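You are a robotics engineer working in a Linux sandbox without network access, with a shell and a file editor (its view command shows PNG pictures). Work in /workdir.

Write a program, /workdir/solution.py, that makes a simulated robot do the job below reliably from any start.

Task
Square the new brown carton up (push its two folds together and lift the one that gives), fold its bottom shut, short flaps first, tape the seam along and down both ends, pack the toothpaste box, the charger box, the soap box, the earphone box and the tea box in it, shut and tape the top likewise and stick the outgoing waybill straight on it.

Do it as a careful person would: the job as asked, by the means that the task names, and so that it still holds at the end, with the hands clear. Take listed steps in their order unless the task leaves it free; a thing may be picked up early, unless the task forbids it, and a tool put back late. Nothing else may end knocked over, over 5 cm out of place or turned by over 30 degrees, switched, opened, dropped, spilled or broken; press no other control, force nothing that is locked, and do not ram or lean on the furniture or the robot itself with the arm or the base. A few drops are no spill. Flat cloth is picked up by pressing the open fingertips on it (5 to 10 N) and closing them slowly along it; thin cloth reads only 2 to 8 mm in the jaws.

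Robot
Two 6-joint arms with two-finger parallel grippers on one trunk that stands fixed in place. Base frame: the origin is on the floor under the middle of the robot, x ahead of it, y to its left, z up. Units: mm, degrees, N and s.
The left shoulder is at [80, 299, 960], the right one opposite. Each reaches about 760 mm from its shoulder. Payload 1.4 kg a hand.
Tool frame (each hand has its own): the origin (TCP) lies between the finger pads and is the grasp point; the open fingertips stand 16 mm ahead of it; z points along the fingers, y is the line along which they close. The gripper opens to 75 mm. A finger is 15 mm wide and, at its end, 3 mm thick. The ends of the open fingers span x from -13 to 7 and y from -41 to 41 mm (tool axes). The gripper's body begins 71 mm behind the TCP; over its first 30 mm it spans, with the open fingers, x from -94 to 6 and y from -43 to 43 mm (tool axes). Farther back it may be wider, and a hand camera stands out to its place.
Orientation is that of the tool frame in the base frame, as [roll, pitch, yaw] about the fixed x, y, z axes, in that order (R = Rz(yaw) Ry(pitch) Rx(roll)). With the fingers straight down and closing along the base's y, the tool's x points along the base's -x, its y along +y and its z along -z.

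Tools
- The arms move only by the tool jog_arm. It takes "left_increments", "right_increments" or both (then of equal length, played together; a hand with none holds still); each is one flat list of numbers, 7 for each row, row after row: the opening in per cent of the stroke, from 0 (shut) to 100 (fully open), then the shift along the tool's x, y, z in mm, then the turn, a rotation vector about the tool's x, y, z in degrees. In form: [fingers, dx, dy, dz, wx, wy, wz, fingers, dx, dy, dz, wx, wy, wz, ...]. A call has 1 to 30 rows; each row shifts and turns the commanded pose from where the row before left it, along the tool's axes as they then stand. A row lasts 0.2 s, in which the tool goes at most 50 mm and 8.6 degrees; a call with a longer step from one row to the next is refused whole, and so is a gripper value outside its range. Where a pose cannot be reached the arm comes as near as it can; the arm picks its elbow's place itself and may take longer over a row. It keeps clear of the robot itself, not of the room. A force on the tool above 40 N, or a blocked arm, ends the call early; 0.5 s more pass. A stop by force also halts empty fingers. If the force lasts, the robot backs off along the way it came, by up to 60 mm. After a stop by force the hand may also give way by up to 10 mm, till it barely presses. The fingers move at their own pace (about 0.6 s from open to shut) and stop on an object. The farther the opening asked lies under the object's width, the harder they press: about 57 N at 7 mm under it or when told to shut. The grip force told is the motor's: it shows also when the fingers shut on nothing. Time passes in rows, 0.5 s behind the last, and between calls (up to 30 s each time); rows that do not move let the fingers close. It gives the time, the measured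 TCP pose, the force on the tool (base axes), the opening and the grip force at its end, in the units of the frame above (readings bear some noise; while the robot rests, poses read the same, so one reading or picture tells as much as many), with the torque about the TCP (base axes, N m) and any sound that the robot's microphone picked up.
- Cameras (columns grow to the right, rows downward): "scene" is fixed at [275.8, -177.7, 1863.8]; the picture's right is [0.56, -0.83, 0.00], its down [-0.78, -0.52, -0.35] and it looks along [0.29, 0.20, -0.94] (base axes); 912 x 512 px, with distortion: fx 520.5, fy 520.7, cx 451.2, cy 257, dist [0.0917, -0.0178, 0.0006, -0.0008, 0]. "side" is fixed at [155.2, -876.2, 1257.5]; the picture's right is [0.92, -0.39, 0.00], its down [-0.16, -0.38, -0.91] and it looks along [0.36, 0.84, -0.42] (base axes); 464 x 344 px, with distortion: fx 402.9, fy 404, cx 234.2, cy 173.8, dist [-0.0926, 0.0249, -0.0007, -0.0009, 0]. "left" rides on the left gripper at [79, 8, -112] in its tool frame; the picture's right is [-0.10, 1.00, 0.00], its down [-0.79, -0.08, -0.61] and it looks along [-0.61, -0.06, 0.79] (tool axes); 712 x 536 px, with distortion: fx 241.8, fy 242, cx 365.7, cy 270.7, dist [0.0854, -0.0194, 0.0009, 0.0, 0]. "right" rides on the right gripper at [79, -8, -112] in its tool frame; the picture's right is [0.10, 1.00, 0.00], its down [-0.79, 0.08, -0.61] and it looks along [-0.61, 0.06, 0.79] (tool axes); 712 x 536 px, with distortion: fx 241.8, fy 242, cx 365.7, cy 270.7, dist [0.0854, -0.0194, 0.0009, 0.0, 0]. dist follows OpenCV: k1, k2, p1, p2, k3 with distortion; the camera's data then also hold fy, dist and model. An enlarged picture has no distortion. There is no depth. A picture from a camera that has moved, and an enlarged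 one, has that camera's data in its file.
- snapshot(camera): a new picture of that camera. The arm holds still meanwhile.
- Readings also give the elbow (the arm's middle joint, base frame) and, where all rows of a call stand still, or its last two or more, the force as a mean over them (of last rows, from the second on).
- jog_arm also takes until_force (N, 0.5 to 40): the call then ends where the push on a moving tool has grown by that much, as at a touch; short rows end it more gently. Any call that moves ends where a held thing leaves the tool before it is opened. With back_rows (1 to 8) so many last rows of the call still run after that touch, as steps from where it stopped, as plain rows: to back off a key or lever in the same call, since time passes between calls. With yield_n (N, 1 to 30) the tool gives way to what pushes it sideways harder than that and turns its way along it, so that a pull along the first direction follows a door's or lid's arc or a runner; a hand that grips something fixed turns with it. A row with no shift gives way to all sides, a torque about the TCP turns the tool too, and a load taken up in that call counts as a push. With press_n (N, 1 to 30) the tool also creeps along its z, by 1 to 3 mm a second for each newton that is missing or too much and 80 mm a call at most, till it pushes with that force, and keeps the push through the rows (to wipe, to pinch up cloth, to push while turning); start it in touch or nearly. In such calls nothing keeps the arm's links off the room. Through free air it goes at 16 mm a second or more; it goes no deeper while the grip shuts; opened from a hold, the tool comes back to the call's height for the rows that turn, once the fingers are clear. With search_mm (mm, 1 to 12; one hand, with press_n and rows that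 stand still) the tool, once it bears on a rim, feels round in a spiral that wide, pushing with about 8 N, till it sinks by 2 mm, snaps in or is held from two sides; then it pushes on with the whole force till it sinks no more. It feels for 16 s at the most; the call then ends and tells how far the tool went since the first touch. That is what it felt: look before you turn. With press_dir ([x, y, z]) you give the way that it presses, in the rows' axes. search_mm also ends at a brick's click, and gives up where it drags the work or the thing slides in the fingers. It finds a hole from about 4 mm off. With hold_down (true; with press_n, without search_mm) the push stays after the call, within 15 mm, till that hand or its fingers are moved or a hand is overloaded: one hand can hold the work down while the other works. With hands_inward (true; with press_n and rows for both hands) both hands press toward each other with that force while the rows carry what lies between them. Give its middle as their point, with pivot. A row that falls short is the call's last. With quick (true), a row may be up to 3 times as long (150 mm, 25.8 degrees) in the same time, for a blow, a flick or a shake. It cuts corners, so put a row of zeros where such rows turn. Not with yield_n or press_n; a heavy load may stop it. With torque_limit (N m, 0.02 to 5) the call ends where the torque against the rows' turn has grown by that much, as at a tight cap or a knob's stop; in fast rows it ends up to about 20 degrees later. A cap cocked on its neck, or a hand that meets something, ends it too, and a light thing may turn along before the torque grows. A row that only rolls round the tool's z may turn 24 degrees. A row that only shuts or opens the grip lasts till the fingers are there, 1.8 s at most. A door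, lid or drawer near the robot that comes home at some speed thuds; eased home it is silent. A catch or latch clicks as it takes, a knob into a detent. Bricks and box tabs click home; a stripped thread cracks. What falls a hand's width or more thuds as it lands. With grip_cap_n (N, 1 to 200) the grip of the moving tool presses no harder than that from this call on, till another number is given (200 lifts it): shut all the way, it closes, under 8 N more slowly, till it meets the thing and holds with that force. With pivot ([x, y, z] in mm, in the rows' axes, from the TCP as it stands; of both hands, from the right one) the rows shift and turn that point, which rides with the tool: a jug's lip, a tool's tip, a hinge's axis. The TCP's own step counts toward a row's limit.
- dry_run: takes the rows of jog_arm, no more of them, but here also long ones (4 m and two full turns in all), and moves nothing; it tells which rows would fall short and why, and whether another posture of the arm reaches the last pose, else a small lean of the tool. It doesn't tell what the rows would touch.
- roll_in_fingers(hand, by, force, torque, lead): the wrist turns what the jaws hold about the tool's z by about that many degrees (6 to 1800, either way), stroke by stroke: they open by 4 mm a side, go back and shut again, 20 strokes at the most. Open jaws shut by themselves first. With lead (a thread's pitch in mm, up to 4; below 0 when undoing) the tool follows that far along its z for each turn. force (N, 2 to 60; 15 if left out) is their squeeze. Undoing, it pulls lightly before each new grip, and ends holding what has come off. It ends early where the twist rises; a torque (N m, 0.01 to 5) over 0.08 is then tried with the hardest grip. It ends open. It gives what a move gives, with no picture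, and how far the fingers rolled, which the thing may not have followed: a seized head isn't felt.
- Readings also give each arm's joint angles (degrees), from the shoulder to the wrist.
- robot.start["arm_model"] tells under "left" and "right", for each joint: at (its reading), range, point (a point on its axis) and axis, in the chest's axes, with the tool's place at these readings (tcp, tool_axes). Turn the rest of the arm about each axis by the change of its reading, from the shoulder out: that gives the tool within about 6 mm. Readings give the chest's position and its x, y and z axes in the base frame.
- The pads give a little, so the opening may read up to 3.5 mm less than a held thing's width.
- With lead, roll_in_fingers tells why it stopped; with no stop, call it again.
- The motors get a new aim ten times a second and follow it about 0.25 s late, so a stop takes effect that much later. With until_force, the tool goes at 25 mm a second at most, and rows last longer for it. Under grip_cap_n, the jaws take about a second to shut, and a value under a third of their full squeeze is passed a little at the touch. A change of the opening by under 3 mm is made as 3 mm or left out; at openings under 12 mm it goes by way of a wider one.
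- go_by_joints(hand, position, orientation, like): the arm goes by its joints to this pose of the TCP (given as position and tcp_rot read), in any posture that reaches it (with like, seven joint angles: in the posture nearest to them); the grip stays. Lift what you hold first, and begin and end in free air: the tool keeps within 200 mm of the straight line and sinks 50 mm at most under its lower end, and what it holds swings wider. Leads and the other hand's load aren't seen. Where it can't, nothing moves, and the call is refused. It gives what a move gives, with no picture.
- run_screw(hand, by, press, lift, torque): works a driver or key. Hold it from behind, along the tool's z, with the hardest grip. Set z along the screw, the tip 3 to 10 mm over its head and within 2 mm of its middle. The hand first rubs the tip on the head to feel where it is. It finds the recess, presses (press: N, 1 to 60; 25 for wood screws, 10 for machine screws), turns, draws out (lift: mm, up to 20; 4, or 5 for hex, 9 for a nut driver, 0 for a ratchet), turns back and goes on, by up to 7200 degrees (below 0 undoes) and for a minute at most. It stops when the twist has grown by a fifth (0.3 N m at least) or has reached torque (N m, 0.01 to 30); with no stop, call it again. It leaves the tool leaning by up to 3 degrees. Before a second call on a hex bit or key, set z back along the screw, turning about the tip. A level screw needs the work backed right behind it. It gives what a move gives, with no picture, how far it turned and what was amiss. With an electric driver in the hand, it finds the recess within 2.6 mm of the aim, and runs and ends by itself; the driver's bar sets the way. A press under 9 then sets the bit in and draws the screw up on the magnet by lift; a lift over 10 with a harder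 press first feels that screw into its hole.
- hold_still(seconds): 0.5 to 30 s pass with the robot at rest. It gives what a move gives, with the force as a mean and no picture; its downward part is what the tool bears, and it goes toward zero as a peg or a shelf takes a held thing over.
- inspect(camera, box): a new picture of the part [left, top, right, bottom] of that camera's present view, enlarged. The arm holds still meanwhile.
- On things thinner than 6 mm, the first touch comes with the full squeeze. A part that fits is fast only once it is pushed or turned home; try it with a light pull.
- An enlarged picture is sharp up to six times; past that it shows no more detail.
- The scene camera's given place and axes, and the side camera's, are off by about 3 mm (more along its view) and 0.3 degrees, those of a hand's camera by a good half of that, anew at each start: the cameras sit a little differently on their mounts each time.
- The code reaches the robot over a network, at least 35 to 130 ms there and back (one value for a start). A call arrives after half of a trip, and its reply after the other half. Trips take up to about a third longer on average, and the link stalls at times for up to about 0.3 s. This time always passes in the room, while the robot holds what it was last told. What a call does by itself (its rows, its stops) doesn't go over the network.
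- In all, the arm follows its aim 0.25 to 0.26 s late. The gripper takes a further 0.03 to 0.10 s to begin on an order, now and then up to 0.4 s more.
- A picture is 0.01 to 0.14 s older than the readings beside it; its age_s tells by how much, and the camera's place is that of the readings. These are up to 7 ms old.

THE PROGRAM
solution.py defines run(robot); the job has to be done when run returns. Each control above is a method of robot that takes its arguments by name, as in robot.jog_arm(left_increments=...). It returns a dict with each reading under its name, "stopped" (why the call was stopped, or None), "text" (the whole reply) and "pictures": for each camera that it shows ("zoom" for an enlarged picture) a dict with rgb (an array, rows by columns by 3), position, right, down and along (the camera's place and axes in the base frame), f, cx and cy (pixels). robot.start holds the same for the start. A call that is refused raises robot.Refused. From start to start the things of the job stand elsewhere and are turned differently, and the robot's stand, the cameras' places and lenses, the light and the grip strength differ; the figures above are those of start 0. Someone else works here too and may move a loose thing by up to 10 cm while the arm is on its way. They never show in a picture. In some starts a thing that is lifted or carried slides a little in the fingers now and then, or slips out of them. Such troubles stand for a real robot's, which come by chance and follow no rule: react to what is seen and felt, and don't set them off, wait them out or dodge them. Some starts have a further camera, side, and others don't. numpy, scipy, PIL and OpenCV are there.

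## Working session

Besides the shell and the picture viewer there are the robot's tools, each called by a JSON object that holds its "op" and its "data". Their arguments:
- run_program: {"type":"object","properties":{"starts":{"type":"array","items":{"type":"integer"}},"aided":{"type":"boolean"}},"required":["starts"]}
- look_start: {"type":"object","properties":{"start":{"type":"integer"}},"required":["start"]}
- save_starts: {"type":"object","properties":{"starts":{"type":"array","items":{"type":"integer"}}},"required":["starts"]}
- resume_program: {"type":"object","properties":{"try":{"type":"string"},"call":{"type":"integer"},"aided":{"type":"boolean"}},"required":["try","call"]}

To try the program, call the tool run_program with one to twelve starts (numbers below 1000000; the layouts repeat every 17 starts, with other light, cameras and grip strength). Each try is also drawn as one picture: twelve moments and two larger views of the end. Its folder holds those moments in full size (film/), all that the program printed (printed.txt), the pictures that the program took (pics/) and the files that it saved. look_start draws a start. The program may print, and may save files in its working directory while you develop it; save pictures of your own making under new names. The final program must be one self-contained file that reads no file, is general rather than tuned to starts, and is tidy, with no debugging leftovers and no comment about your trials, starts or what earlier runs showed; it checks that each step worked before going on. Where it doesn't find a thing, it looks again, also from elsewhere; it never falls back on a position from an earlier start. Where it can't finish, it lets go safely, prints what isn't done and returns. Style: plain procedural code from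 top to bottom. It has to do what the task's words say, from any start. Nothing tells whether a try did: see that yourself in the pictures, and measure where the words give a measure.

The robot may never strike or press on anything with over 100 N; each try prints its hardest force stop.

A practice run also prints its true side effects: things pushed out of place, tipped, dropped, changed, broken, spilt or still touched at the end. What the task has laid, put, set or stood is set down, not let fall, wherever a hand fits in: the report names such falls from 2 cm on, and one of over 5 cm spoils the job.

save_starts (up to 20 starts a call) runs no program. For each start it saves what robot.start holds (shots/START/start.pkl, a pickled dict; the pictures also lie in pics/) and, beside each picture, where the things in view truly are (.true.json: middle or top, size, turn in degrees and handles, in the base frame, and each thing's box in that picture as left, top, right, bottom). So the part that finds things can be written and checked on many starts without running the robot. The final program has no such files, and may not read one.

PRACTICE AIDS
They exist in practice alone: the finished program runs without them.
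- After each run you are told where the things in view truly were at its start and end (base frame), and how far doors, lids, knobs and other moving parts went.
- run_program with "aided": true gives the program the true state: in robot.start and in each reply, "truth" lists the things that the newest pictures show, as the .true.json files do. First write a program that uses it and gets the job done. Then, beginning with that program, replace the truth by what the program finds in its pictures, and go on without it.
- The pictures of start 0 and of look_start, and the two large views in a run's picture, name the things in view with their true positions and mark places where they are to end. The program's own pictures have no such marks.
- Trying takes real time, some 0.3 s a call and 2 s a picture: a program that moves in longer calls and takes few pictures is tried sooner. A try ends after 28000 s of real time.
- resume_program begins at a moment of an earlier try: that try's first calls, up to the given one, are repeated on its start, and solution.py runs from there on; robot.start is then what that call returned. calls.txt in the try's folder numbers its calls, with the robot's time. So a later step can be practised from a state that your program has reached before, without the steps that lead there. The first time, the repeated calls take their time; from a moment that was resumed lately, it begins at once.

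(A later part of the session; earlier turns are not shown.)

```bash
cd /workdir && cat src/c_carton.py src/c_room.py src/d_see.py
```

```text
# ---------------------------------------------------------------- the carton's model
# Its frame lies in its middle: x along the long walls, z towards the end that is being worked on.
# Walls and flaps are numbered short +x, short -x, long +y, long -y; flaps 4 to 7 are at the other end.

TABLE = 750.0
LENGTH, WIDTH, BOARD, FLAP = 220.0, 150.0, 3.5, 75.5
HALF_HEIGHT = (47.0, 47.0, 50.5, 50.5)
HALF_SPAN = (WIDTH / 2, WIDTH / 2, LENGTH / 2, LENGTH / 2)
LID = 54.0


def carton(T, corner=90.0, flaps=np.zeros(8)):
    return dict(pose=T, corner=corner, flaps=np.array(flaps, float))


def with_folds(box, flaps, fold):
    folds = box['flaps'].copy()
    folds[list(flaps)] = fold
    return {**box, 'flaps': folds}


def wall_frame(k, corner=90.0):
    """In the middle of a wall's inner face: x along the wall, y outward."""
    half_turn = pose(np.zeros(3), rot(Z, 180 * (k % 2)))
    if k < 2:
        return half_turn @ pose(LENGTH / 2 * X, rot(Z, corner - 180))
    return half_turn @ pose(rot(Z, corner) @ X * WIDTH / 2)


def flap_frame(k, fold, corner=90.0):
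    """In the middle of a flap's crease, on its inner face: x along the crease, y outward, z to its edge."""
    end = pose(np.zeros(3), rot(Y, 180 * (k // 4)))
    return wall_frame(k % 4, corner) @ end @ pose(HALF_HEIGHT[k % 4] * Z, rot(X, fold))


def panels(box):
    """The four walls and eight flaps, as blocks."""
    found = []
    for k in range(4):
        T = box['pose'] @ wall_frame(k, box['corner'])
        found.append((xf(T, Y * BOARD / 2), T[:3, :3], np.array([HALF_SPAN[k], BOARD / 2, HALF_HEIGHT[k]])))
    for k in range(8):
        T = box['pose'] @ flap_frame(k, box['flaps'][k], box['corner'])
        found.append((xf(T, [0, BOARD / 2, FLAP / 2]), T[:3, :3], np.array([HALF_SPAN[k % 4] - 2.5, BOARD / 2, FLAP / 2])))
    return found


CUBE = np.array([[i, j, k] for i in (-1, 1) for j in (-1, 1) for k in (-1, 1)], float)


def corners(blocks):
    return np.array([middle + (CUBE * half) @ turn.T for middle, turn, half in blocks])


def set_down(box, spot, turn, lift=0.0):
    """The carton turned thus, with its middle over the spot and its lowest point `lift` over the table."""
    lowest = corners(panels({**box, 'pose': pose(np.zeros(3), turn)}))[..., 2].min()
    return {**box, 'pose': pose([spot[0], spot[1], TABLE + lift - lowest], turn)}


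def on_face(frame, turn, at, tip):
    """The tool pose with this rotation whose fingertip rests on a panel's outer face, at its point (x, z)."""
    reach = np.abs(frame[:3, 1] @ turn) @ [7.5, 2.5, 0]
    return placed(xf(frame, [at[0], BOARD + reach, at[1]]), turn, tip)


# ---------------------------------------------------------------- the room

# A thing's parts: where they lie in its frame, their length, width and top, and their colour beside the table's.
SHAPES = {
    'toothpaste box': [dict(at=(0, 0), size=(145, 40, 34), colour=(-0.42, 0.06, -0.1))],
    'charger box': [dict(at=(0, 0), size=(75, 52, 34), colour=(0.14, 0.08, 0.25))],
    'soap box': [dict(at=(0, 0), size=(80, 52, 30), colour=(0.56, 0.24, -0.25))],
    'earphone box': [dict(at=(0, 0), size=(72, 50, 28), colour=(0.14, 0.09, -0.95))],
    'tea box': [dict(at=(0, 0), size=(68, 50, 40), colour=(-0.25, -0.28, -0.25))],
    'gun': [dict(at=(0, 0), size=(130, 22, 43), colour=(-0.22, 0.46, -0.4)),
            dict(at=(124.5, 27.4), size=(108, 108, 52), colour=(0.58, -0.5, -0.25), round=True),
            dict(at=(124.5, 27.4), size=(76, 76, 54), colour=(-0.2, 0.45, -0.35), round=True)],
    'feeder': [dict(at=(0, 0), size=(105, 118, 75), colour=(0.1, 0.17, -0.95)),
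               dict(at=(-36, 0), size=(94, 60, 75), colour=(0.14, 0.08, 0.2))],
}
GUN_HEAD = dict(at=(160, -18), size=(168, 60, 52))
BOXES = [name for name in SHAPES if name.endswith('box')]
WEIGHTS = {'gun': (3.3, (115, 10, 23)), **{name: (0.7, (0, 0, 17)) for name in BOXES}}
THINGS = {}
PARKED = {hand: pose([200, 300 * SIDE[hand], 1010], lean()) for hand in HANDS}
ROOM = [block([21, 0, 798], 0, [300, 900, 100]), block([6, 0, 813], 0, [300, 900, 100]), block([-50, 0, 1300], 0, [70, 70, 900]),
        block([60, 300, 920], 0, [100, 100, 160]), block([60, -300, 920], 0, [100, 100, 160]),
        block([700, 0, TABLE - 50], 0, [1100, 3000, 100])]
ANYTHING = block([700, 0, TABLE], 0, [1100, 3000, 156])


def bulk(name, T):
    """The blocks that a thing fills when it lies at T."""
    parts = SHAPES[name][:2] + [GUN_HEAD] * (name == 'gun')
    return [(xf(T, [*part['at'], part['size'][2] / 2]), T[:3, :3], np.array(part['size']) / 2) for part in parts]


def surroundings(*but):
    """Everything that an arm has to keep clear of, but for the things named."""
    blocks = ROOM + STATE['walls'] + [part for name, T in THINGS.items() if name not in but for part in bulk(name, T)]
    return blocks if 'carton' in but else blocks + panels(STATE['carton'])


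def apart(blocks, others):
    """How far upright blocks stay from other ones, seen from above; below zero where they overlap."""
    gaps = [1e3]
    for middle, turn, half in blocks:
        for other_middle, other_turn, other_half in others:
            ways = np.r_[turn.T[:2], other_turn.T[:2]]
            gaps.append((np.abs(ways @ (middle - other_middle)) - np.abs(ways @ turn) @ half - np.abs(ways @ other_turn) @ other_half).max())
    return min(gaps)


def room_for(blocks):
    return apart(blocks, [part for name, T in THINGS.items() for part in bulk(name, T)])


def choose(what, options, scores):
    best = int(np.argmax(scores))
    if 'enter' not in what: print(what, round(scores[best]), options[best] if np.ndim(options[best]) < 2 else best)
    if scores[best] < -2:
        fail(f'no room to {what}')
    return options[best]


def park(hand, opening=None):
    travel(hand, PARKED[hand], surroundings(), opening)


def bring(poses, opening):
    """Takes both hands to their poses, first the one whose place is the freer."""
    first, second = sorted(poses, key=lambda hand: -clearance(hand, solve(hand, poses[hand]), [], 40, None, other_arm(hand))[0])
    if clearance(first, solve(first, poses[first]), [], 40, None, other_arm(first))[0] < 15:
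        park(second)
    for hand in (first, second):
        travel(hand, poses[hand], surroundings(), opening[hand] if isinstance(opening, dict) else opening)
    settle(*poses)


# ---------------------------------------------------------------- pictures

CAMERA_AT = np.array([79.0, 0, -112])
TABLE_GREEN = np.array([-0.19, -0.17])
SIGHT = unit(np.array([-0.26, 0, 1]))


def take_view(camera, picture):
    place = pose(picture['position'], np.array([picture['right'], picture['down'], picture['along']]).T)
    lens = np.array([[picture['f'], 0, picture['cx']], [0, picture.get('fy', picture['f']), picture['cy']], [0, 0, 1]])
    view = dict(camera=camera, rgb=picture['rgb'], lens=lens, dist=np.array(picture.get('dist', np.zeros(5)), float), place=place,
                arms=[as_obstacle(hand, joints(hand), finger_gap(hand), ARM[hand]['held']) for hand in HANDS if hand != camera])
    if camera in HANDS:
        view.update(q=joints(camera), gap=finger_gap(camera), place=inv(reading(camera)) @ place)
    return view


def look(camera, point=None, radius=200):
    """A new picture; enlarged about a point, if one is given."""
    robot, whole = STATE['robot'], STATE['whole'].get(camera)
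    if camera in HANDS:
        wait(0.6)
    if point is not None and whole is not None:
        whole = {**whole, 'q': joints(camera)} if camera in HANDS else whole
        size = np.array(whole['rgb'].shape[1::-1])
        half = radius * whole['lens'][0, 0] / np.linalg.norm(view_pose(whole)[:3, 3] - point) * size / size[1]
        middle = np.clip(project(whole, point)[0], half, size - half)
        if (half < size / 2).all():
            box = np.r_[middle - half, middle + half].astype(int).tolist()
            return take_view(camera, note(robot.inspect(camera=camera, box=box))['pictures']['zoom'])
    STATE['whole'][camera] = take_view(camera, note(robot.snapshot(camera=camera))['pictures'][camera])
    return STATE['whole'][camera]


def view_pose(view):
    if view['camera'] in HANDS:
        return tool_pose(view['camera'], view['q']) @ pose(ARM[view['camera']]['errors'][9:]) @ view['place']
    error = STATE['scene error']
    return pose(view['place'][:3, 3] + error[:3], from_vector(error[3:]) @ view['place'][:3, :3])


def project(view, points):
    """The pixels at which points are seen; far outside the picture for those that lie beside or behind the camera."""
    x, y, z = xf(inv(view_pose(view)), np.reshape(points, (-1, 3))).T
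    ahead = z > 0.5 * np.hypot(x, y)
    x, y = x / np.where(ahead, z, 1e9), y / np.where(ahead, z, 1e9)
    r, (k1, k2, p1, p2, _) = x * x + y * y, view['dist']
    grow = 1 + k1 * r + k2 * r * r
    flat = np.c_[x * grow + 2 * p1 * x * y + p2 * (r + 2 * x * x), y * grow + 2 * p2 * x * y + p1 * (r + 2 * y * y), np.ones(len(x))]
    return np.where(ahead[:, None], flat @ view['lens'][:2].T, -1e4)


def sight_lines(view, pixels):
    """The directions, in the camera's axes, in which these pixels look."""
    if len(pixels) == 0:
        return np.zeros((0, 3))
    flat = cv2.undistortPoints(np.array(pixels, float).reshape(-1, 1, 2), view['lens'], view['dist'])[:, 0]
    return unit(np.c_[flat, np.ones(len(flat))])


def on_plane(view, pixels, height):
    T = view_pose(view)
    rays = sight_lines(view, pixels) @ T[:3, :3].T
    return T[:3, 3] + rays * (height - T[2, 3]) / np.minimum(rays[:, 2:], -1e-3)


def sample(view, image, points, outside=0):
    """What an image that goes with this view shows at points in space, laid out in rows and columns."""
    pixels = project(view, points).reshape(points.shape[:2] + (2,)).astype('f4')
    return cv2.remap(image.astype('f4'), pixels, None, cv2.INTER_LINEAR, borderValue=(outside,) * 3)


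def grid(frame, xs, ys):
    return xf(frame, np.stack(np.meshgrid(xs, ys, [0.0], indexing='ij'), -1)[:, :, 0])


def tint(view):
    """For each pixel, how much redder, bluer and brighter it is than the table, as logarithms."""
    if 'tint' not in view:
        red, green, blue = np.log(cv2.GaussianBlur(view['rgb'].astype('f4'), (0, 0), 0.8) + 4).transpose(2, 0, 1)
        colour = np.dstack([red - green, blue - green, green])
        if view['camera'] not in STATE['table colour']:
            seen = sample(view, colour, grid(shift(z=TABLE), np.arange(330, 620, 6), np.arange(-500, 500, 6))).reshape(-1, 3)
            seen = seen[(seen[:, 2] > 3.9) & (np.abs(seen[:, :2] - TABLE_GREEN).max(1) < 0.14)]
            alike = (np.abs(seen[::8, None, :2] - seen[:, :2]).max(2) < 0.025)
            STATE['table colour'][view['camera']] = np.median(seen[alike[np.argmax(alike.sum(1))]], 0)
        view['tint'] = (colour - STATE['table colour'][view['camera']]).transpose(2, 0, 1)
    return view['tint']


def is_table(view, within=0.11):
    red, blue, light = tint(view)
    return (np.hypot(red, blue) < within) & (light > -1.1)


def is_brown(view):
    red, blue, light = tint(view)
    return (red > 0.18) & (blue < -0.08) & (np.abs(red - blue - 0.58) < 0.25) & (light > -1.6)


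def grow(mask, by):
    """Widens a mask by so many pixels, or narrows it."""
    disc = cv2.getStructuringElement(cv2.MORPH_ELLIPSE, (2 * abs(by) + 1,) * 2)
    return (cv2.dilate if by > 0 else cv2.erode)(mask.astype('u1'), disc) > 0


def patches(mask, least):
    """The connected parts of a mask that have at least so many pixels, the largest first."""
    _, labels, stats, _ = cv2.connectedComponentsWithStats(mask.astype('u1'), connectivity=4)
    return [labels == k for k in 1 + np.argsort(-stats[1:, 4]) if stats[k, 4] >= least]


def outline(view, inside, thing, most=160):
    """Sight lines along the border of `inside`, where it runs between the thing and the bare table."""
    table = np.any(patches(grow(is_table(view), -1), inside.size / 100) + [np.zeros_like(inside)], 0)
    border = grow(inside, 1) & ~grow(inside, -1) & grow(table, 4) & grow(thing, 3)
    pixels = np.argwhere(border)[:, ::-1]
    return view, sight_lines(view, np.random.default_rng(0).permutation(pixels)[:most])


def ray_gaps(outlines, blocks):
    """By how much each sight line misses the blocks; below zero, how deep it runs through them."""
    places = [view_pose(view) for view, _ in outlines]
    origins = np.concatenate([np.tile(T[:3, 3], (len(lines), 1)) for T, (_, lines) in zip(places, outlines)])
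    rays = np.concatenate([lines @ T[:3, :3].T for T, (_, lines) in zip(places, outlines)])
    middles, turns, halves = map(np.array, zip(*blocks))
    along, one, two = rays @ turns, [1, 2, 0], [2, 0, 1]
    reach = halves[:, None, one] * np.abs(along[..., two]) + halves[:, None, two] * np.abs(along[..., one])
    gaps = np.abs(np.cross((origins - middles[:, None]) @ turns, along)) - reach
    return (gaps / np.sqrt(np.maximum(1 - along ** 2, 1e-6))).max(2).min(0)


def fit(gaps, guess, leeway, scales=(12, 4, 1.5)):
    """The values near the guess that make the gaps small, outliers aside, and the gaps that remain."""
    guess, leeway = np.array(guess, float), np.array(leeway, float)

    def errors(change, scale):
        miss = gaps(guess + change * leeway) / scale
        return np.r_[np.sign(miss) * np.sqrt(np.log1p(miss ** 2)) / 3, change]

    change = np.zeros(len(guess))
    for scale in scales:
        change = least_squares(errors, change, args=(scale,), ftol=1e-3, xtol=1e-3, max_nfev=15).x
    return guess + change * leeway, gaps(guess + change * leeway)


def viewpoints(hand, target, distances, blocks):
    """Hand poses, and their postures, that show the target from these distances."""
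    turns = [lean(towards, tilt, towards - yaw) for towards in range(-180, 180, 30) for tilt in range(0, 61, 15)
             for yaw in range(-90, 91, 30) if tilt or not towards]
    poses = np.array([placed(target - distance * turn @ SIGHT, turn, CAMERA_AT) for turn in turns for distance in distances])
    poses = poses[(margin(posture(hand, poses)) > 10) & (poses[:, 0] @ np.r_[CAMERA_AT, 1] > min(target[0] - 90, 230))]
    if len(poses):
        poses = poses[clearance(hand, posture(hand, poses), blocks, 75, ARM[hand]['held'], other_arm(hand)) > 30]
    return poses, posture(hand, poses)
```

```bash
cd /workdir && cat src/i_pick.py src/j_tape.py dev/aid.py
```

```text
# ---------------------------------------------------------------- picking and placing

def find_near(name, views, least):
    """Looks for a thing round its known place. Tells how far it has moved, or None if it is not seen."""
    old = THINGS[name]
    yaw = heading(old[:3, 0])
    score, T = search(name, views, old[:2, 3], (130, 130), yaw + np.arange(-48, 49, 12) if name not in BOXES else yaw + np.arange(-84, 85, 12))
    print('  near', name, round(score, 2), (T[:2, 3] - old[:2, 3]).round(), round(wrap(heading(T[:3, 0]) - yaw)))
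    if score < least:
        return None
    THINGS[name] = T
    return np.linalg.norm(T[:2, 3] - old[:2, 3]) + abs(wrap(heading(T[:3, 0]) - yaw))


def find_thing(name, hand):
    """Finds a thing exactly with a hand's camera. While it is not seen, searches the whole table and looks from elsewhere."""
    for choice in range(4):
        middle = corners(bulk(name, THINGS[name])).mean((0, 1))
        views = look_from(hand, middle, (260, 300, 340), surroundings(), choice)
        if views and find_near(name, views, 0.48 - 0.04 * choice) is not None:
            return
        park(hand)
        views.append(look('scene'))
        look_round(views, surroundings())
        THINGS[name] = search_table(name, views)[1]
    fail(f'the {name} is not to be seen')


def held_balls(name, grip):
    """Balls, in the tool's frame, that fill a thing held thus."""
    balls = []
    for middle, _, half in bulk(name, np.eye(4)):
        radius = min(half[1], half[2]) + 2
        counts = np.ceil(half[:2] / radius).astype(int)
        xs, ys = (np.linspace(-1, 1, count) * max(side - radius, 0) for count, side in zip(counts, half))
        balls += [(*xf(inv(grip), middle + [x, y, 0]), radius) for x in xs for y in ys]
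    return np.array(balls)


def pick(hand, name, best_grip, opening=100):
    """Takes a thing by the grip that suits where it lies, and lifts it. Gives that grip, in the thing's frame."""
    width = SHAPES[name][0]['size'][1]
    for _ in range(5):
        find_thing(name, hand)
        grip = best_grip()
        travel(hand, lifted(hand, 85, THINGS[name] @ grip), surroundings(), opening)
        change = find_near(name, [look(hand), look('scene')], 0.3)
        if change is None or change > 25:
            continue
        follow(15, **{hand: lifted(hand, 45, THINGS[name] @ grip)})
        settle(hand)
        follow(10, **{hand: THINGS[name] @ grip})
        settle(hand)
        fingers(5, **{hand: 0})
        print('  gap', finger_gap(hand), off_aim(hand).round(1))
        if abs(finger_gap(hand) + 1.5 - width) < 5:
            weight, centre = WEIGHTS[name]
            ARM[hand].update(held=held_balls(name, grip), weight=[(weight * Z, xf(inv(grip), centre))])
            del THINGS[name]
            follow(12, **{hand: lifted(hand, 70)})
            return grip
        fingers(4, **{hand: opening})
        follow(15, **{hand: lifted(hand, 85)})
    fail(f'the {name} cannot be gripped')


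def let_go(hand, opening):
    ARM[hand].update(held=None, weight=[], point=TIP, trim=np.zeros(6))
    send({hand: [command(hand, ARM[hand]['q'])] * 2})
    fingers(4, **{hand: opening})


def put(hand, name, T, grip):
    """Sets the held thing down on the table at T."""
    travel(hand, lifted(hand, 45, T @ grip), surroundings())
    settle(hand)
    follow(8, **{hand: T @ grip})
    let_go(hand, 90)
    THINGS[name] = T
    follow(15, **{hand: lifted(hand, 85)})


# ---------------------------------------------------------------- taping

ROLLER = np.array([230.0, -34, 28])
TAPE_WAY = [(-160, -50, 0), (-125, 0, 0), (-100, 12, 3), (-30, 12, 20), (40, 12, 35), (110, 12, 50), (137, -10, 54), (126, -64, 54), (200, 15, 30)]


def gun_grip(slant, reverse):
    """On the handle, as near to the roll as the fingers' sloping backs allow."""
    along = 42 if reverse else min(42, 23 + slant)
    return pose([along, 0, 25 if reverse else 30], rot(Y, -slant) @ lean(spin=180 * reverse))


def carrying_grip(*places):
    slants = range(40, 0, -5)
    scores = rate('right', [[up @ T @ gun_grip(slant, False) for T in places for up in (np.eye(4), shift(z=85))] for slant in slants],
                  surroundings('gun'), 60)
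    return gun_grip(choose('take the gun', slants, np.minimum(scores, 12)), False)


def gun_at(s, z, tilt):
    """The gun with its roller at s along the seam and z over the lid, its handle tilted forward from upright."""
    return STATE['carton']['pose'] @ placed([s, 5, z + LID], rot(Y, tilt) @ np.array([-Z, -X, Y]).T, ROLLER)


def gun_stand():
    """A free place where the gun can be put with one grip and taken with the reverse one, which taping needs."""
    site = work_site()
    box = [block([*site[:2], TABLE], site[2], [LENGTH + 50, WIDTH + 50, 10])]
    places = [pose([x, y, TABLE], rot(Z, yaw)) for x in range(220, 561, 20) for y in range(-480, -139, 20)
              for yaw in (*range(-110, -39, 10), *range(40, 111, 10))]
    grips = [carrying_grip(THINGS['gun']), gun_grip(0, True), gun_grip(20, True)]
    scores = np.minimum(20, rate('right', [[up @ T @ grip for grip in grips for up in (np.eye(4), shift(z=85))] for T in places], surroundings('gun'), 60))
    for k in np.flatnonzero(scores > -2):
        blocks = bulk('gun', places[k])
        x, y, _ = corners(blocks).reshape(-1, 3).T
        others = box + bulk('feeder', THINGS['feeder'])
        scores[k] = min(scores[k], apart(blocks, others), x.min() - STATE['front'] + 20, y.min() - THINGS['feeder'][1, 3] + 80)
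        scores[k] += 0.1 * min(apart(blocks, box), 60)
    return choose('turn the gun', places, scores)


def move_gun(goal):
    grip = pick('right', 'gun', lambda: carrying_grip(THINGS['gun'], goal), 90)
    put('right', 'gun', goal, grip)


def take_gun():
    """Takes the gun from its stand in the reverse grip."""
    def best_grip():
        grips = [gun_grip(slant, True) for slant in range(0, 26, 5)]
        return choose('hold the gun', grips, np.minimum(
            rate('right', [[THINGS['gun'] @ grip] for grip in grips], surroundings('gun'), 60) + 15,
            rate('right', [[gun_at(*at) @ grip for at in TAPE_WAY] for grip in grips], ROOM + STATE['walls'], 22)))

    grip = pick('right', 'gun', best_grip, 90)
    ARM['right']['point'] = xf(inv(grip), ROLLER)
    return grip


def hold_seam():
    """Presses both long flaps shut with the left hand's open fingers."""
    C = STATE['carton']['pose']

    def above(tilt, height):
        return C @ placed([45, 0, LID + 5 + height], lean(180, tilt), TIP)

    tilts = (30, 35, 40, 45)
    tilt = choose('hold the seam', tilts, rate('left', [[above(t, 0), above(t, 60)] for t in tilts], surroundings('carton'), 55) + np.array(tilts) / 2)
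    travel('left', above(tilt, 60), surroundings(), 70)
    settle('left')
    if carton_moved():
        return hold_seam()
    follow(8, left=[above(tilt, 35), (above(tilt, 15), -9 * Z), (above(tilt, 0), -18 * Z)])
    STATE['carton'] = with_folds(STATE['carton'], (2, 3), 90)
    report('held')


def hold_lid(grip):
    """Moves the left hand to the lid's far edge, out of the gun's way, and holds the carton down there."""
    C = STATE['carton']['pose']
    other = as_obstacle('right', posture('right', np.array([gun_at(*at) @ grip for at in TAPE_WAY[3:]])), 22, ARM['right']['held'])
    places = [C @ placed([s, -66, LID + 3], lean(towards, tilt, spin), TIP) for s in (-20, 20, 60)
              for towards in range(60, 151, 15) for tilt in (25, 35, 45) for spin in range(-180, 180, 30)]
    T = choose('hold the lid', places, rate('left', [[T, shift(z=45) @ T] for T in places], surroundings('carton'), 0, None, other))
    follow(10, left=[ARM['left']['aim'], lifted('left', 60)])
    travel('left', shift(z=45) @ T, surroundings(), 0)
    settle('left')
    follow(8, left=[T, (T, -14 * Z)])


def lay_tape(grip):
    """Rolls the tape up the right end, along the seam and down the left end, and cuts it."""
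    C = STATE['carton']['pose']

    def roll(s, z, tilt, inward=0, down=0, gain=0.7):
        force = C[:3, :3] @ [inward, 0, -down]
        follow(8, 3, right=(gun_at(s, z, tilt) @ grip, force), left=(ARM['left']['aim'], ARM['left']['force'] * Z - 0.5 * force * [1, 1, 0]))
        trim('right', unit(force) if force.any() else None, gain)
        s, side, z = xf(inv(C) @ where('right'), ARM['right']['point'])
        print('  roll', np.round([s, side, z - LID]), round(tilt), *[h[6:] for h in STATE['heard']]); STATE['heard'].clear()
        return s, z - LID

    travel('right', gun_at(-165, -50, 0) @ grip, surroundings())
    settle('right')
    roll(-140, -50, 0)
    roll(-125, -50, 0, 2)
    wall = roll(-123, -50, 0, 5)[0]
    for z, push in ((-32, 5), (-14, 4), (0, 2.5), (8, 2), (14, 2), (20, 2), (26, 2)):
        s, height = roll(wall, z, 0, push, gain=0.5)
        if s > wall + 7:
            break
    s = max(s, wall + 20)
    roll(s, height, 2, gain=0)
    roll(s + 3, 15, 3, down=4, gain=0.5)
    top = roll(s + 6, 15, 4, down=8, gain=0.5)[1]
    for s in np.arange(s + 26, -29, 22):
        top = roll(s, top, (s + 115) / 5, down=8)[1]
    report('first part')
    hold_lid(grip)
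    for s in np.linspace(s, 95, 6)[1:]:
        top = roll(s, top, (s + 115) / 4.3, down=8)[1]
    report('second part')
    save('edge')
    roll(108, top, 52, down=5, gain=0.5)
    roll(114, top, 52, down=1, gain=0.3)
    for s, z in ((128, top), (137, 0), (137, -12), (128, -14)):
        roll(s, z, 54, gain=0.4)
    roll(125, -14, 54, -2, gain=0.4)
    wall = roll(124, -14, 54, -5, gain=0.4)[0]
    for z in (-28, -42, -54, -64):
        wall = roll(wall, z, 54, -5, gain=0.6)[0]
    report('far wall')
    relax('right')
    for at in ((wall + 5, -60, 54), (150, -50, 45), (185, -20, 35), (200, 15, 30), (200, 50, 30)):
        roll(*at, gain=0)
    follow(10, left=[ARM['left']['aim'], lifted('left', 60)])
    report('cut')


def tape_seam():
    grip = take_gun()
    hold_seam()
    STATE['gun'] = grip
    save('gun')
    lay_tape(grip)
    park('left')
    put('right', 'gun', STATE['stand'], grip)
    park('right')
    find_carton(corner=3)
    report('taped')
from lib import *
import lib, pickle, time
from PIL import Image
np.set_printoptions(precision=1,suppress=True,linewidth=170)
ERR16={'left':np.array([0.02,0.13,0.12,-0.37,-0.12,-0.43,-2.,0.09,-0.53]),'right':np.array([0.43,0.36,-0.42,0.25,0.94,-1.0,0.32,0.8,0.])}
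TR={}
def truths(cams=('scene','side')):
    seen={}
    for c in cams:
        try: seen.update({t['name']:t for t in STATE['robot'].snapshot(camera=c)['truth']})
        except STATE['robot'].Refused: pass
    TR.update(seen);return seen
def true_carton():
    """in the frame whose z points to the bottom end (or the top, once STATE['flipped']), x towards the left wall"""
    t=truths();n='new brown carton';get=lambda s:t.get((n+' '+s).strip())
    sides=['left','right','back','front']
    P=[get('left wall'),get('right wall'),get('back wall'),get('')]+[get(f'{s} {e} flap') for e in('bottom','top') for s in sides]
    old=STATE.get('true flaps',np.zeros(8));fl=np.array([p['now'] if p else o for p,o in zip(P[4:],old)]);STATE['true flaps']=fl
    th=P[0]['now'] if P[0] else P[1]['now'] if P[1] else 180-P[2]['now'] if P[2] else STATE.get('true corner',90.);STATE['true corner']=th
    # x to the left wall, z to the bottom: y points from the back wall to the front wall
    order=[0,1,3,2];P=[P[4*j+i] for j in range(3) for i in order];fl=fl[[0,1,3,2,4,5,7,6]]
    C=np.array([b[0] for b in panels(carton(np.eye(4),th,fl))]);k=[i for i,p in enumerate(P) if p]
    A=C[k];B=np.array([P[i]['centre'] for i in k])
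    R=Rotation.align_vectors(B-B.mean(0),A-A.mean(0))[0].as_matrix();T=pose(B.mean(0)-R@A.mean(0),R)
    if STATE.get('flipped'):T=T@pose([0,0,0],rot(X,180));th=180-th;fl=fl[[4,5,7,6,0,1,3,2]]
    return carton(T,th,fl)
def report(tag):
    b=true_carton();T=b['pose']
    print(tag,'th',round(b['corner'],1),T[:3,3].round().astype(int),'az %.0f'%heading(T[:3,0]),'xz %.0f'%(100*T[2,0]),'Z',(T[:3,2]*100).round().astype(int),'fl',b['flaps'][:4].round().astype(int),*[off_aim(h).round().astype(int) for h in HANDS],'give',*[int(np.linalg.norm(ARM[h]['sent'][:3,3]-reading(h)[:3,3])) for h in HANDS],*STATE['heard']);STATE['heard'].clear()
    return b
def fake_find():
    b=report('seen');T=b['pose'];az=heading(T[:3,0]);R=rot(Z,-az)@T[:3,:3]
    a=np.degrees(np.arctan2(R[2,1],R[1,1]));STATE['carton']=set_down(b,T[:2,3],rot(Z,az)@rot(X,90*round(a/90)));return STATE['carton']
def hook():
    lib.report=report;lib.save=save
def save(name='state'):
    STATE.pop('last views',None)
    for v in STATE['whole'].values():v.pop('tint',None)
    pickle.dump((ARM,THINGS,{k:v for k,v in STATE.items() if k not in('robot','reply')}),open(name+'.pkl','wb'));print('saved',name,'at',STATE['reply']['clock'])
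def restore(robot,path):
    begin(robot);hook();a,t,s=pickle.load(open('/workdir/runs/'+path+'.pkl','rb'));ARM.update(a);THINGS.update(t);STATE.update(s)
def _proj(c,P):
    q=(np.atleast_2d(P)-c['position'])@np.array([c['right'],c['down'],c['along']]).T
    return q[:,:2]/q[:,2:]*c['f']+[c['cx'],c['cy']]
def shots(name,P,r=200,cams=('side',)):
    for cam in cams:
        c=STATE.setdefault('cams',{}).get(cam)
        if c is None:c=STATE['cams'][cam]=STATE['robot'].snapshot(camera=cam)['pictures'][cam]
        u=_proj(c,P)[0];k=r*c['f']/np.linalg.norm(np.array(P)-c['position']);H,W=c['rgb'].shape[:2]
        p=STATE['robot'].inspect(camera=cam,box=[int(v) for v in(max(0,u[0]-k),max(0,u[1]-k),min(W,u[0]+k),min(H,u[1]+k))])['pictures']['zoom']
        Image.fromarray(p['rgb']).save(f'{name}_{cam}.png')
def check_things():
    tr=truths();o=[]
    for n,T in THINGS.items():
        k={'gun':'blue tape gun','feeder':'outgoing waybill'}.get(n,n);at={'gun':[93.9,16.4,0],'feeder':[-36,0,0]}.get(n,[0,0,0])
        if k in tr:o+=[n[:5],np.r_[(xf(T,at)-tr[k]['centre'])[:2],wrap(heading(T[:,0])-tr[k]['yaw']-90*(n=='feeder'),180)].round().astype(int)]
    print(*o)
def check_gun(grip):
    g=truths(('scene','side','right')).get('blue tape gun');G=where('right')@inv(grip)
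    if g:print('   gun true-model (gun axes)',G[:3,:3].T@(g['centre']-xf(G,[93.9,16.4,29])),g.get('tilt'))
def snap(name,cam):
    Image.fromarray(STATE['robot'].snapshot(camera=cam)['pictures'][cam]['rgb']).save(name+'.png')
def ends(tag='',hands=(('left',1),('right',-1))):
    C=STATE['carton']['pose']
    for hand,s in hands:
        target=xf(C,[112*s,0,20])
        turns=[lean(heading(-s*C[:3,0])+o,t,sp) for o in range(-60,61,15) for t in (30,40,50,60,70) for sp in range(-180,180,30)]
        poses=np.array([placed(target-d*R@SIGHT,R,CAMERA_AT) for R in turns for d in (200,240)])
        sc=rate(hand,poses[:,None],surroundings(),75)
        k=np.argmax(np.minimum(sc,10)+20*((poses[:,:3,:3]@SIGHT)@(-s*C[:3,0])))
        travel(hand,poses[k],surroundings(),100);wait(.6)
        shots(tag+'end',target,110,(hand,));park(hand)
def fix_things(names=None,limit=30):
    tr=truths()
    for n in names or BOXES:
        if n in tr and n in THINGS and np.linalg.norm(THINGS[n][:2,3]-tr[n]['centre'][:2])>limit:
            THINGS[n]=pose([*tr[n]['centre'][:2],TABLE],rot(Z,tr[n]['yaw']));print('fixed',n)
def inside():
    b=true_carton();tr=truths(('scene','left'));C=inv(b['pose'])
    print('inside',*[(n[:3],(xf(C,tr[n]['centre'])+[0,0,47]).round().astype(int).tolist(),round(wrap(tr[n]['yaw']-heading(b['pose'][:3,0]),180)),tr[n].get('tilt')) for n in BOXES if n in tr and n not in THINGS])
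```

```bash
cd /workdir && cat src/e_find.py src/k_pack.py
```

```text
# ---------------------------------------------------------------- finding the things

def flat_carton(x, y, seam):
    return set_down(carton(np.eye(4), 2.0), (x, y), rot(Z, seam) @ rot(X, -90))


def carton_outline(view, box, leeway):
    """The outline of the brown patches that lie where the carton is expected."""
    expected = np.zeros(view['rgb'].shape[:2], 'u1')
    for middle, turn, half in panels(box):
        pixels = project(view, middle + (CUBE * (half + leeway)) @ turn.T)
        if (pixels[:, 0] > -1e4).all():
            cv2.fillConvexPoly(expected, cv2.convexHull(pixels.astype('i4')), 1)
    return outline(view, tint(view)[0] - tint(view)[1] > 0.28, is_brown(view) & (expected > 0))


def spot_flat_carton(view):
    """Where the large brown sheet lies, and the heading of its length."""
    points = grid(shift(z=TABLE + 8), np.arange(100, 800, 4), np.arange(-450, 450, 4))
    brown = grow(grow(grow(sample(view, is_brown(view), points) > 0.5, 2), -14), 12)
    for patch in patches(brown, 2500)[:1]:
        (x, y), (a, b), angle = cv2.minAreaRect(points[patch][:, :2].astype('f4'))
        spot = [x, y, (angle + 45) % 90 + 45]
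        seen = [carton_outline(view, flat_carton(*spot), 50)]
        spot, gaps = fit(lambda p: ray_gaps(seen, panels(flat_carton(*p))), spot, [50, 50, 10], (25, 8, 3))
        if (np.abs(gaps) < 4).sum() > 70:
            return spot
    return None


def seam_heading(box):
    return heading(box['pose'][:3, 0])


def fit_carton(views, flaps, corner, leeway):
    """The carton that best explains its outline in these views, and the share of the outline that it explains."""
    box = STATE['carton']
    tilt = rot(Z, -seam_heading(box)) @ box['pose'][:3, :3]
    seen = [carton_outline(view, box, leeway + 30) for view in views]

    def model(values):
        return set_down(with_folds({**box, 'corner': values[3]}, flaps, values[4:]), values[:2], rot(Z, values[2]) @ tilt)

    best = 0, box
    for offset in ((0, 0), (1, 0), (0, 1), (-1, 0), (0, -1)):
        if best[0] < 0.88 and sum(len(lines) for _, lines in seen) > 40:
            guess = np.r_[box['pose'][:2, 3] + leeway * np.array(offset), seam_heading(box), box['corner'], box['flaps'][list(flaps)]]
            values, gaps = fit(lambda p: ray_gaps(seen, panels(model(p))), guess,
                               np.r_[leeway, leeway, leeway / 3, corner, [15] * len(flaps)], (20, 7, 2.5))
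            best = max(best, (np.mean(np.abs(gaps) < 3), model(values)), key=lambda found: found[0])
    return best


def find_carton(flaps=(), corner=1.0, leeway=30):
    """Corrects the carton's place, its corner angle and these flaps; while they do not fit its outline, looks from elsewhere too."""
    middle = STATE['carton']['pose'][:3, 3]
    for attempt, hands in enumerate(((), (), ('left',), HANDS)):
        views = []
        for hand in hands:
            views += look_from(hand, middle, (380, 420, 460), surroundings() + [block(middle, 0, [420, 420, 260])], attempt)
            park(hand)
        share, box = fit_carton(views + [look('scene', middle, 280 + 30 * attempt)], flaps, corner, leeway + 35 * attempt)
        print('  found', box['pose'][:2, 3].round(), round(seam_heading(box), 1), round(box['corner'], 1), box['flaps'].round(), round(share, 2))
        if share > 0.8 - 0.07 * attempt:
            STATE['carton'] = box
            return
    fail('the carton is not to be seen as it should stand')


def carton_moved():
    """Tells whether the carton's outline has left its known place; if so, finds it again with the arms away."""
    box = STATE['carton']
    seen = carton_outline(look('scene', box['pose'][:3, 3], 280), box, 110)
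    if len(seen[1]) < 25 or np.mean(np.abs(ray_gaps([seen], panels(box))) < 6) > 0.6:
        return False
    for hand in HANDS:
        follow(**{hand: shift(z=40) @ ARM[hand]['aim']})
        park(hand)
    find_carton(leeway=110)
    return True


def unhidden(view, points):
    """How much a view counts at each point: nothing where an arm is in the way, little where it looks askew."""
    T = view_pose(view)
    rays = unit(points - T[:3, 3])
    clear = np.ones(view['rgb'].shape[:2], 'u1')
    for middles, radii in view['arms']:
        sizes = (radii + 10) * view['lens'][0, 0] / np.linalg.norm(middles - T[:3, 3], axis=1)
        for pixel, size in zip(project(view, middles).astype(int).tolist(), sizes):
            cv2.circle(clear, pixel, int(size), 0, -1)
    weight = sample(view, clear, points) * rays[..., 2] ** 4
    if view['camera'] in HANDS:
        x, y, z = np.moveaxis(rays @ (T @ inv(view['place']))[:3, :3], -1, 0)
        between = (np.abs(y) < (view['gap'] / 2 - 6) / 160 * np.hypot(x, z)) & (x > -1.3 * z)
        weight *= (x > -0.55 * z) | (np.abs(y) > (view['gap'] / 2 + 24) / 72 * np.abs(x)) | between
    else:
        weight *= points[..., 0] > 190
    return weight


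def likeness(views, points, colour):
    """How much the views agree that this colour is seen at each point."""
    total, weights = 0, 0.05
    for view in views:
        weight = unhidden(view, points)
        seen = cv2.GaussianBlur(sample(view, tint(view).transpose(1, 2, 0), points), (0, 0), 1.2)
        spread = np.array([0.07, 0.06, 0.45]) + 0.3 * np.abs(colour)
        total, weights = total + weight * np.exp(-(((seen - colour) / spread) ** 2).sum(2) / 2), weights + weight
    return total / weights


def covers(part, points, margin=0):
    x, y = np.moveaxis(np.abs(points[..., :2] - part['at']), -1, 0)
    length, width = np.array(part['size'][:2]) / 2 + margin
    return np.hypot(x, y) < length if part.get('round') else (x < length) & (y < width)


def colour_matches(parts, views, middle, reach, yaws):
    """For each heading, where a thing's colours are seen best with bare table round them, and how well."""
    span = 4 * (max(abs(part['at'][0]) + part['size'][0] // 2 for part in parts) // 4 + 7)
    xs, ys = (np.arange(m - r - span, m + r + span, 4.0) for m, r in zip(middle, reach))
    maps = [likeness(views, grid(shift(z=TABLE + part['size'][2]), xs, ys), part['colour']) for part in parts]
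    maps.append(likeness(views, grid(shift(z=TABLE + 15), xs, ys), np.zeros(3)))
    found, inner = [], int(span // 4)
    free = np.ones((len(xs), len(ys)), bool)
    for wall, turn, half in STATE['walls']:
        free &= (np.abs((grid(shift(z=TABLE + 30), xs, ys) - wall) @ turn) > half + 15).any(2)
    for yaw in yaws:
        local = grid(pose(np.zeros(3), rot(Z, -yaw)), *[np.arange(-span, span + 1, 4)] * 2)
        masks = [covers(part, local, -4) & ~np.any([covers(top, local) for top in parts[k + 1:]] + [local[..., 2] > 0], 0)
                 for k, part in enumerate(parts)]
        masks.append(np.any([covers(part, local, 24) for part in parts], 0) & ~np.any([covers(part, local, 8) for part in parts], 0))
        means = [cv2.filter2D(image, -1, mask / mask.sum()) for image, mask in zip(maps, masks)]
        score = (free * np.prod(np.maximum(means, 0), 0) ** (1 / len(means)))[inner:-inner, inner:-inner]
        i, j = np.unravel_index(np.argmax(score), score.shape)
        found.append((score[i, j], pose([xs[i + inner], ys[j + inner], TABLE], rot(Z, yaw))))
    return found


def rim(part):
    """Points along the edge of a part's top, and the directions that lead outward there."""
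    length, width, height = part['size']
    if part.get('round'):
        outward = np.array([rot(Z, angle) @ X for angle in range(0, 360, 10)])
        points = outward * length / 2
    else:
        sides = [(s * X, Y, length, width) for s in (-1, 1)] + [(s * Y, X, width, length) for s in (-1, 1)]
        outward = np.repeat([side[0] for side in sides], 12, 0)
        points = np.array([out * far / 2 + t * along * wide for out, along, far, wide in sides for t in np.linspace(-0.44, 0.44, 12)])
    return points + [*part['at'], height], outward


NUDGES = [np.array([pose([step * x, step * y, 0], rot(Z, turn * w)) for x in range(-reach, reach + 1) for y in range(-reach, reach + 1) for w in range(-3, 4)])
          for step, turn, reach in ((2.5, 2.5, 6), (1.2, 1.2, 3), (0.5, 0.5, 3))]


def sharpen(parts, T, views):
    """Shifts and turns a pose until the edges of the parts' tops lie on edges in the pictures. Tells also how well they do."""
    points, outward = map(np.concatenate, zip(*map(rim, parts)))
    weights = np.array([unhidden(view, xf(T, points)[None])[0] for view in views])
    weights *= weights.mean(1, keepdims=True) ** 2
    weights /= weights.sum(0) + 0.1 * weights.max() + 1e-9
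    for nudges, across in zip(NUDGES, (2.4, 1.6, 1.2)):
        tries = T @ nudges
        sides = [(points + s * across * outward) @ tries[:, :3, :3].transpose(0, 2, 1) + tries[:, None, :3, 3] for s in (-1, 1)]
        edges = np.zeros(sides[0].shape[:2])
        for view, weight in zip(views, weights):
            if weight.mean() > 0.05:
                inside, outside = (sample(view, tint(view).transpose(1, 2, 0), side) for side in sides)
                edges += np.tanh(np.linalg.norm((inside - outside) * [6, 6, 2.5], axis=2)) * weight
        scores = np.sqrt(edges.reshape(len(tries), -1, 12).mean(2)).mean(1) ** 2
        T = tries[np.argmax(scores)]
    return scores.max(), T


def search(name, views, middle, reach, yaws):
    """The pose at which a thing's colours and edges are seen best, and how well."""
    matches = sorted(colour_matches(SHAPES[name], views, middle, reach, yaws), key=lambda match: -match[0])
    found = [(colour, *sharpen(SHAPES[name], T, views)) for colour, T in matches if colour >= 0.7 * matches[0][0]]
    colour, edges, T = max(found, key=lambda match: match[0] * match[1] ** 2)
    STATE['parts'] = colour, edges
    return np.sqrt(colour * edges), T


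def search_table(name, views):
    return search(name, views, (STATE['front'] + 270, 0), (300, 620), range(-90, 90, 12) if name in BOXES else range(-120, 121, 12))


def unknown_things(near):
    """What the arms keep clear of while they do not know what stands on the table."""
    return ROOM + [ANYTHING, block([near + 500, 0, TABLE], 0, [500, 3000, 560]),
                   block([500, 650, 1000], 0, [1500, 300, 1000]), block([100, 500, 1021], 0, [300, 110, 50])]


def calibrate(views, spot):
    """Finds the errors of the arms and of the scene camera with which all views agree on the flat carton."""
    def gaps(values):
        STATE['scene error'], ARM['left']['errors'], ARM['right']['errors'] = np.split(values[3:], [6, 18])
        return ray_gaps(seen, panels(flat_carton(*values[:3])))

    start = np.r_[spot, np.zeros(30)]
    leeway = np.r_[30, 30, 5, [3] * 3, [0.3] * 3, ([1.0] * 6 + [2.5] * 3 + [2, 2, 3]) * 2]
    seen = [carton_outline(view, flat_carton(*spot), 45) for view in views]
    values, left = fit(gaps, start, leeway, (25, 8, 3, 1.5))
    if np.median(np.abs(left)) > 3:
        fail('the cameras do not agree on where the carton lies')
    for hand in HANDS:
        ARM[hand]['aim'] = tool_pose(hand, ARM[hand]['q'])
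    return values[:3]


def find_room(views):
    """Finds the table's front edge, the wall with the door on the left, and the card that stands behind the carton."""
    xs, ys = np.arange(100, 1100, 4), np.arange(-500, 700, 4)
    points = grid(shift(z=TABLE), xs, ys)
    bare = likeness(views, points, np.zeros(3)) > 0.3
    front = xs[np.argmax(bare.sum(1) > 40)]
    left = ys[::-1][np.argmax(bare[(xs > front) & (xs < front + 600)].sum(0)[::-1] > 25)]
    STATE.update(front=front, left=left)
    STATE['walls'] = [block([500, left + 150, 1000], 0, [1500, 300, 1000]), block([front - 130, left, 1021], 0, [260, 120, 50])]
    x, y = STATE['carton']['pose'][:2, 3]
    solid = grow(grow(~bare & (points[..., 0] > x + 200) & (np.abs(points[..., 1] - y) < 420), -12), 12)
    foot = np.c_[xs[np.argmax(solid, 0)], ys][solid.any(0)]
    near, slope = np.median(foot[np.abs(foot[:, 1] - y) < 100, 0]), 0
    (near, slope), gaps = fit(lambda p: foot[:, 0] - p[0] - p[1] * (foot[:, 1] - y), [near, slope], [100, 0.3], (20, 6))
    foot = foot[np.abs(gaps) < 15]
    card = pose(np.r_[(foot[0] + foot[-1]) / 2, TABLE], rot(Z, -np.degrees(np.arctan(slope))) @ rot(Y, 30))
    STATE['walls'].append((xf(card, [50, 0, 170]), card[:3, :3], np.array([50, np.linalg.norm(foot[-1] - foot[0]) / 2 + 10, 170])))


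def tour(hand, middle, blocks):
    """Pictures of the flat carton from postures that differ as much as they can."""
    poses, q = viewpoints(hand, middle, (280, 330, 400), blocks)
    chosen = [int(np.argmax(margin(q)))]
    for _ in range(6):
        chosen.append(int(np.argmax(np.linalg.norm((q[:, None] - q[chosen]) * [2, 1.5, 1.5, 1, 1, 0.6], axis=2).min(1))))
    views = []
    for k in sorted(chosen, key=lambda k: q[k, 5]):
        travel(hand, poses[k], blocks)
        views.append(look(hand))
    return views


def look_from(hand, target, distances, blocks, choice=0):
    """A picture of the target from as straight above as the arm easily gets, or from a lesser choice of place."""
    poses, q = viewpoints(hand, target, distances, blocks)
    if len(poses) == 0:
        return []
    steep = -(poses[:, :3, :3] @ SIGHT)[:, 2]
    order = np.argsort(np.abs(q - ARM[hand]['q']).max(1) / 300 - steep - np.minimum(margin(q), 25) / 200)
    travel(hand, poses[order[7 * choice % len(order)]], blocks)
    return [look(hand)]


def look_round(views, blocks):
    """Adds pictures from the hands of those parts of the table that the arms hid from the scene camera."""
    points = grid(shift(z=TABLE + 35), STATE['front'] + np.arange(-20, 460, 10), np.arange(-540, STATE['left'] - 30, 10))
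    tried = np.zeros(points.shape[:2], bool)
    for _ in range(7):
        unseen = (np.max([unhidden(view, points) for view in views], 0) < 0.5) & ~tried
        depth = cv2.distanceTransform(np.pad(unseen, 1).astype('u1'), cv2.DIST_L2, 3)[1:-1, 1:-1]
        if depth.max() < 2.9:
            break
        target = points.reshape(-1, 3)[np.argmax(depth)]
        tried |= np.linalg.norm(points - target, axis=2) < 50
        views += look_from(HANDS[int(target[1] < 0)], target, (340, 290), blocks + [ANYTHING])


def survey():
    """Calibrates arms and cameras on the flat carton, and finds everything on the table."""
    for hand in HANDS:
        travel(hand, PARKED[hand], unknown_things(330), 100)
    for _ in range(3):
        whole = look('scene')
        spot = spot_flat_carton(whole)
        if spot is not None:
            break
    else:
        fail('the flat carton is not to be seen')
    blocks, middle = unknown_things(spot[0]), np.r_[spot[:2], TABLE]
    close, wide = [look('scene', middle, 240)], [whole]
    for hand in HANDS:
        close += tour(hand, middle, blocks)
        travel(hand, PARKED[hand], blocks)
    STATE['carton'] = flat_carton(*calibrate(close, spot))
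    find_room(wide + close)
    look_round(wide, ROOM + STATE['walls'])
    find_room(wide + close)
    scores = {}
    for name in SHAPES:
        scores[name], THINGS[name] = search_table(name, wide)
    print('survey', *[round(score, 2) for score in scores.values()])
    for name in SHAPES:
        if scores[name] < 0.5:
            find_thing(name, HANDS[name not in BOXES])
    for hand in HANDS:
        park(hand)


# ---------------------------------------------------------------- packing

# Where each box goes: along the carton, across it, and how high above its floor. The left short flap keeps room to be bent in.
SLOTS = {'toothpaste box': (-20, -37, 0), 'charger box': (21, 31, 0), 'soap box': (-64, 31, 0),
         'earphone box': (-26, 30, 34), 'tea box': (-22, -32, 34)}
PACKING_LEAN = 12


def box_grip(name, along, slant, spin, roll=0):
    """Across a box, in its frame. Rolled fingers go as deep as the table lets the lower one."""
    height = SHAPES[name][0]['size'][2]
    return placed([along, 0, max(height - 27 + abs(slant) / 3, 3 + 35 * abs(sin(roll)) + 8 * abs(sin(slant)))],
                  rot(X, roll) @ rot(Y, -slant) @ lean(spin=spin), TIP)


def in_slot(name):
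    """The box as it is set down in the carton, leaning towards the middle, where the hand has room."""
    s, y, z = SLOTS[name]
    lift = SHAPES[name][0]['size'][1] / 2 * sin(PACKING_LEAN)
    return STATE['carton']['pose'] @ pose([s, y, z + lift - HALF_HEIGHT[0]], rot(X, PACKING_LEAN * np.sign(y)))


def packing_grips(name):
    """The grips on a box, and how much room each leaves the hand in the carton."""
    length, width, _ = SHAPES[name][0]['size']
    grips = np.array([box_grip(name, along, slant, spin) for along in np.linspace(-1, 1, 11) * min(length / 2 - 9, 30)
                      for slant in np.arange(-22.5, 23, 2.5) for spin in (0, 180)])
    ways = [[in_slot(name) @ grip, shift(z=25) @ in_slot(name) @ grip] for grip in grips]
    return grips, rate('left', ways, ROOM + panels(STATE['carton'])[:8], width + 8) - np.abs(grips[:, 0, 3]) / 20


def taking(name, grips):
    """How well the left hand gets at a box with each of these grips, from either end."""
    return [rate('left', [[end @ grip, lifted('left', 60, end @ grip)] for grip in grips], surroundings(name), 75)
            for end in (THINGS[name], THINGS[name] @ pose(np.zeros(3), rot(Z, 180)))]


def best_of(what, name, grips, scores):
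    """The best grip on a box; the box's known pose is turned end for end where that suits it."""
    both = overall(np.array(taking(name, grips)), scores)
    end, k = choose(what, list(np.ndindex(both.shape)), both.ravel())
    THINGS[name] = THINGS[name] @ pose(np.zeros(3), rot(Z, 180 * end))
    return grips[k]


def bring_near(name):
    """Moves a box that lies awkwardly to a free place from which it can be packed."""
    options = [(slant, spin, roll) for slant in range(-60, 61, 10) for spin in (0, 180) for roll in range(-24, 25, 4)]
    grips = np.array([box_grip(name, 0, *option) for option in options])
    grip = pick('left', name, lambda: best_of('fetch a box', name, grips, [12 - abs(roll) / 3 - abs(slant) / 30 for slant, _, roll in options]))
    slant, spin, _ = options[int(np.argmin(np.abs(grips - grip).sum((1, 2))))]
    level = box_grip(name, 0, slant, spin)
    grips, scores = packing_grips(name)
    places = [pose([x, y, TABLE], rot(Z, yaw)) for x in range(int(STATE['front']) + 60, 521, 30) for y in range(130, 431, 30) for yaw in range(0, 360, 30)]
    fits = rate('left', [[T @ level, lifted('left', 60, T @ level), T @ grips[np.argmax(scores)]] for T in places], surroundings(), 75)
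    for k in np.flatnonzero(fits > 0):
        fits[k] = overall(fits[k], room_for(bulk(name, places[k])) - 15)
    put('left', name, choose('put a box down', places, fits), level)


def way_in(low, gap):
    """Poses, from above the flaps down to this one, that keep the hand and the box clear of the carton."""
    C, way = STATE['carton']['pose'], [low]
    steps = [(tilt, along) for tilt in range(0, 16, 3) for along in range(-18, 19, 6)]
    for rise in (30, 35, 35, 35, 35, 40):
        body = xf(way[-1], [0, 0, -100])
        tries = np.array([placed(body + C[:3, :3] @ [along, 0, rise], rot(C[:3, 1], tilt) @ way[-1][:3, :3], [0, 0, -100]) for tilt, along in steps])
        scores = np.minimum(rate('left', tries[:, None], ROOM + panels(STATE['carton'])[:8], gap, ARM['left']['held']), 16)
        way.append(choose('enter the carton', tries, scores - [tilt / 6 + abs(along) / 12 for tilt, along in steps]))
    return way[::-1]


def pack_box(name):
    grips, scores = packing_grips(name)
    if np.minimum(taking(name, grips), scores).max() < min(8, scores.max() - 2):
        bring_near(name)
    grip = pick('left', name, lambda: best_of('pack a box', name, grips, scores))
    gap = SHAPES[name][0]['size'][1] + 9
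    way = way_in(in_slot(name) @ grip, gap)
    travel('left', way[0], surroundings())
    settle('left')
    report('above')
    for stations in (way[1:3], way[3:5], way[5:6]):
        follow(10, 4, left=stations)
        settle('left', within=2.5)
    follow(6, left=way[-1])
    report('in')
    let_go('left', gap / 0.75)
    follow(10, 4, left=way[::-1])
    report('out')


def pack():
    for name in SLOTS:
        pack_box(name)
        save(name[:3])
    park('left')
```

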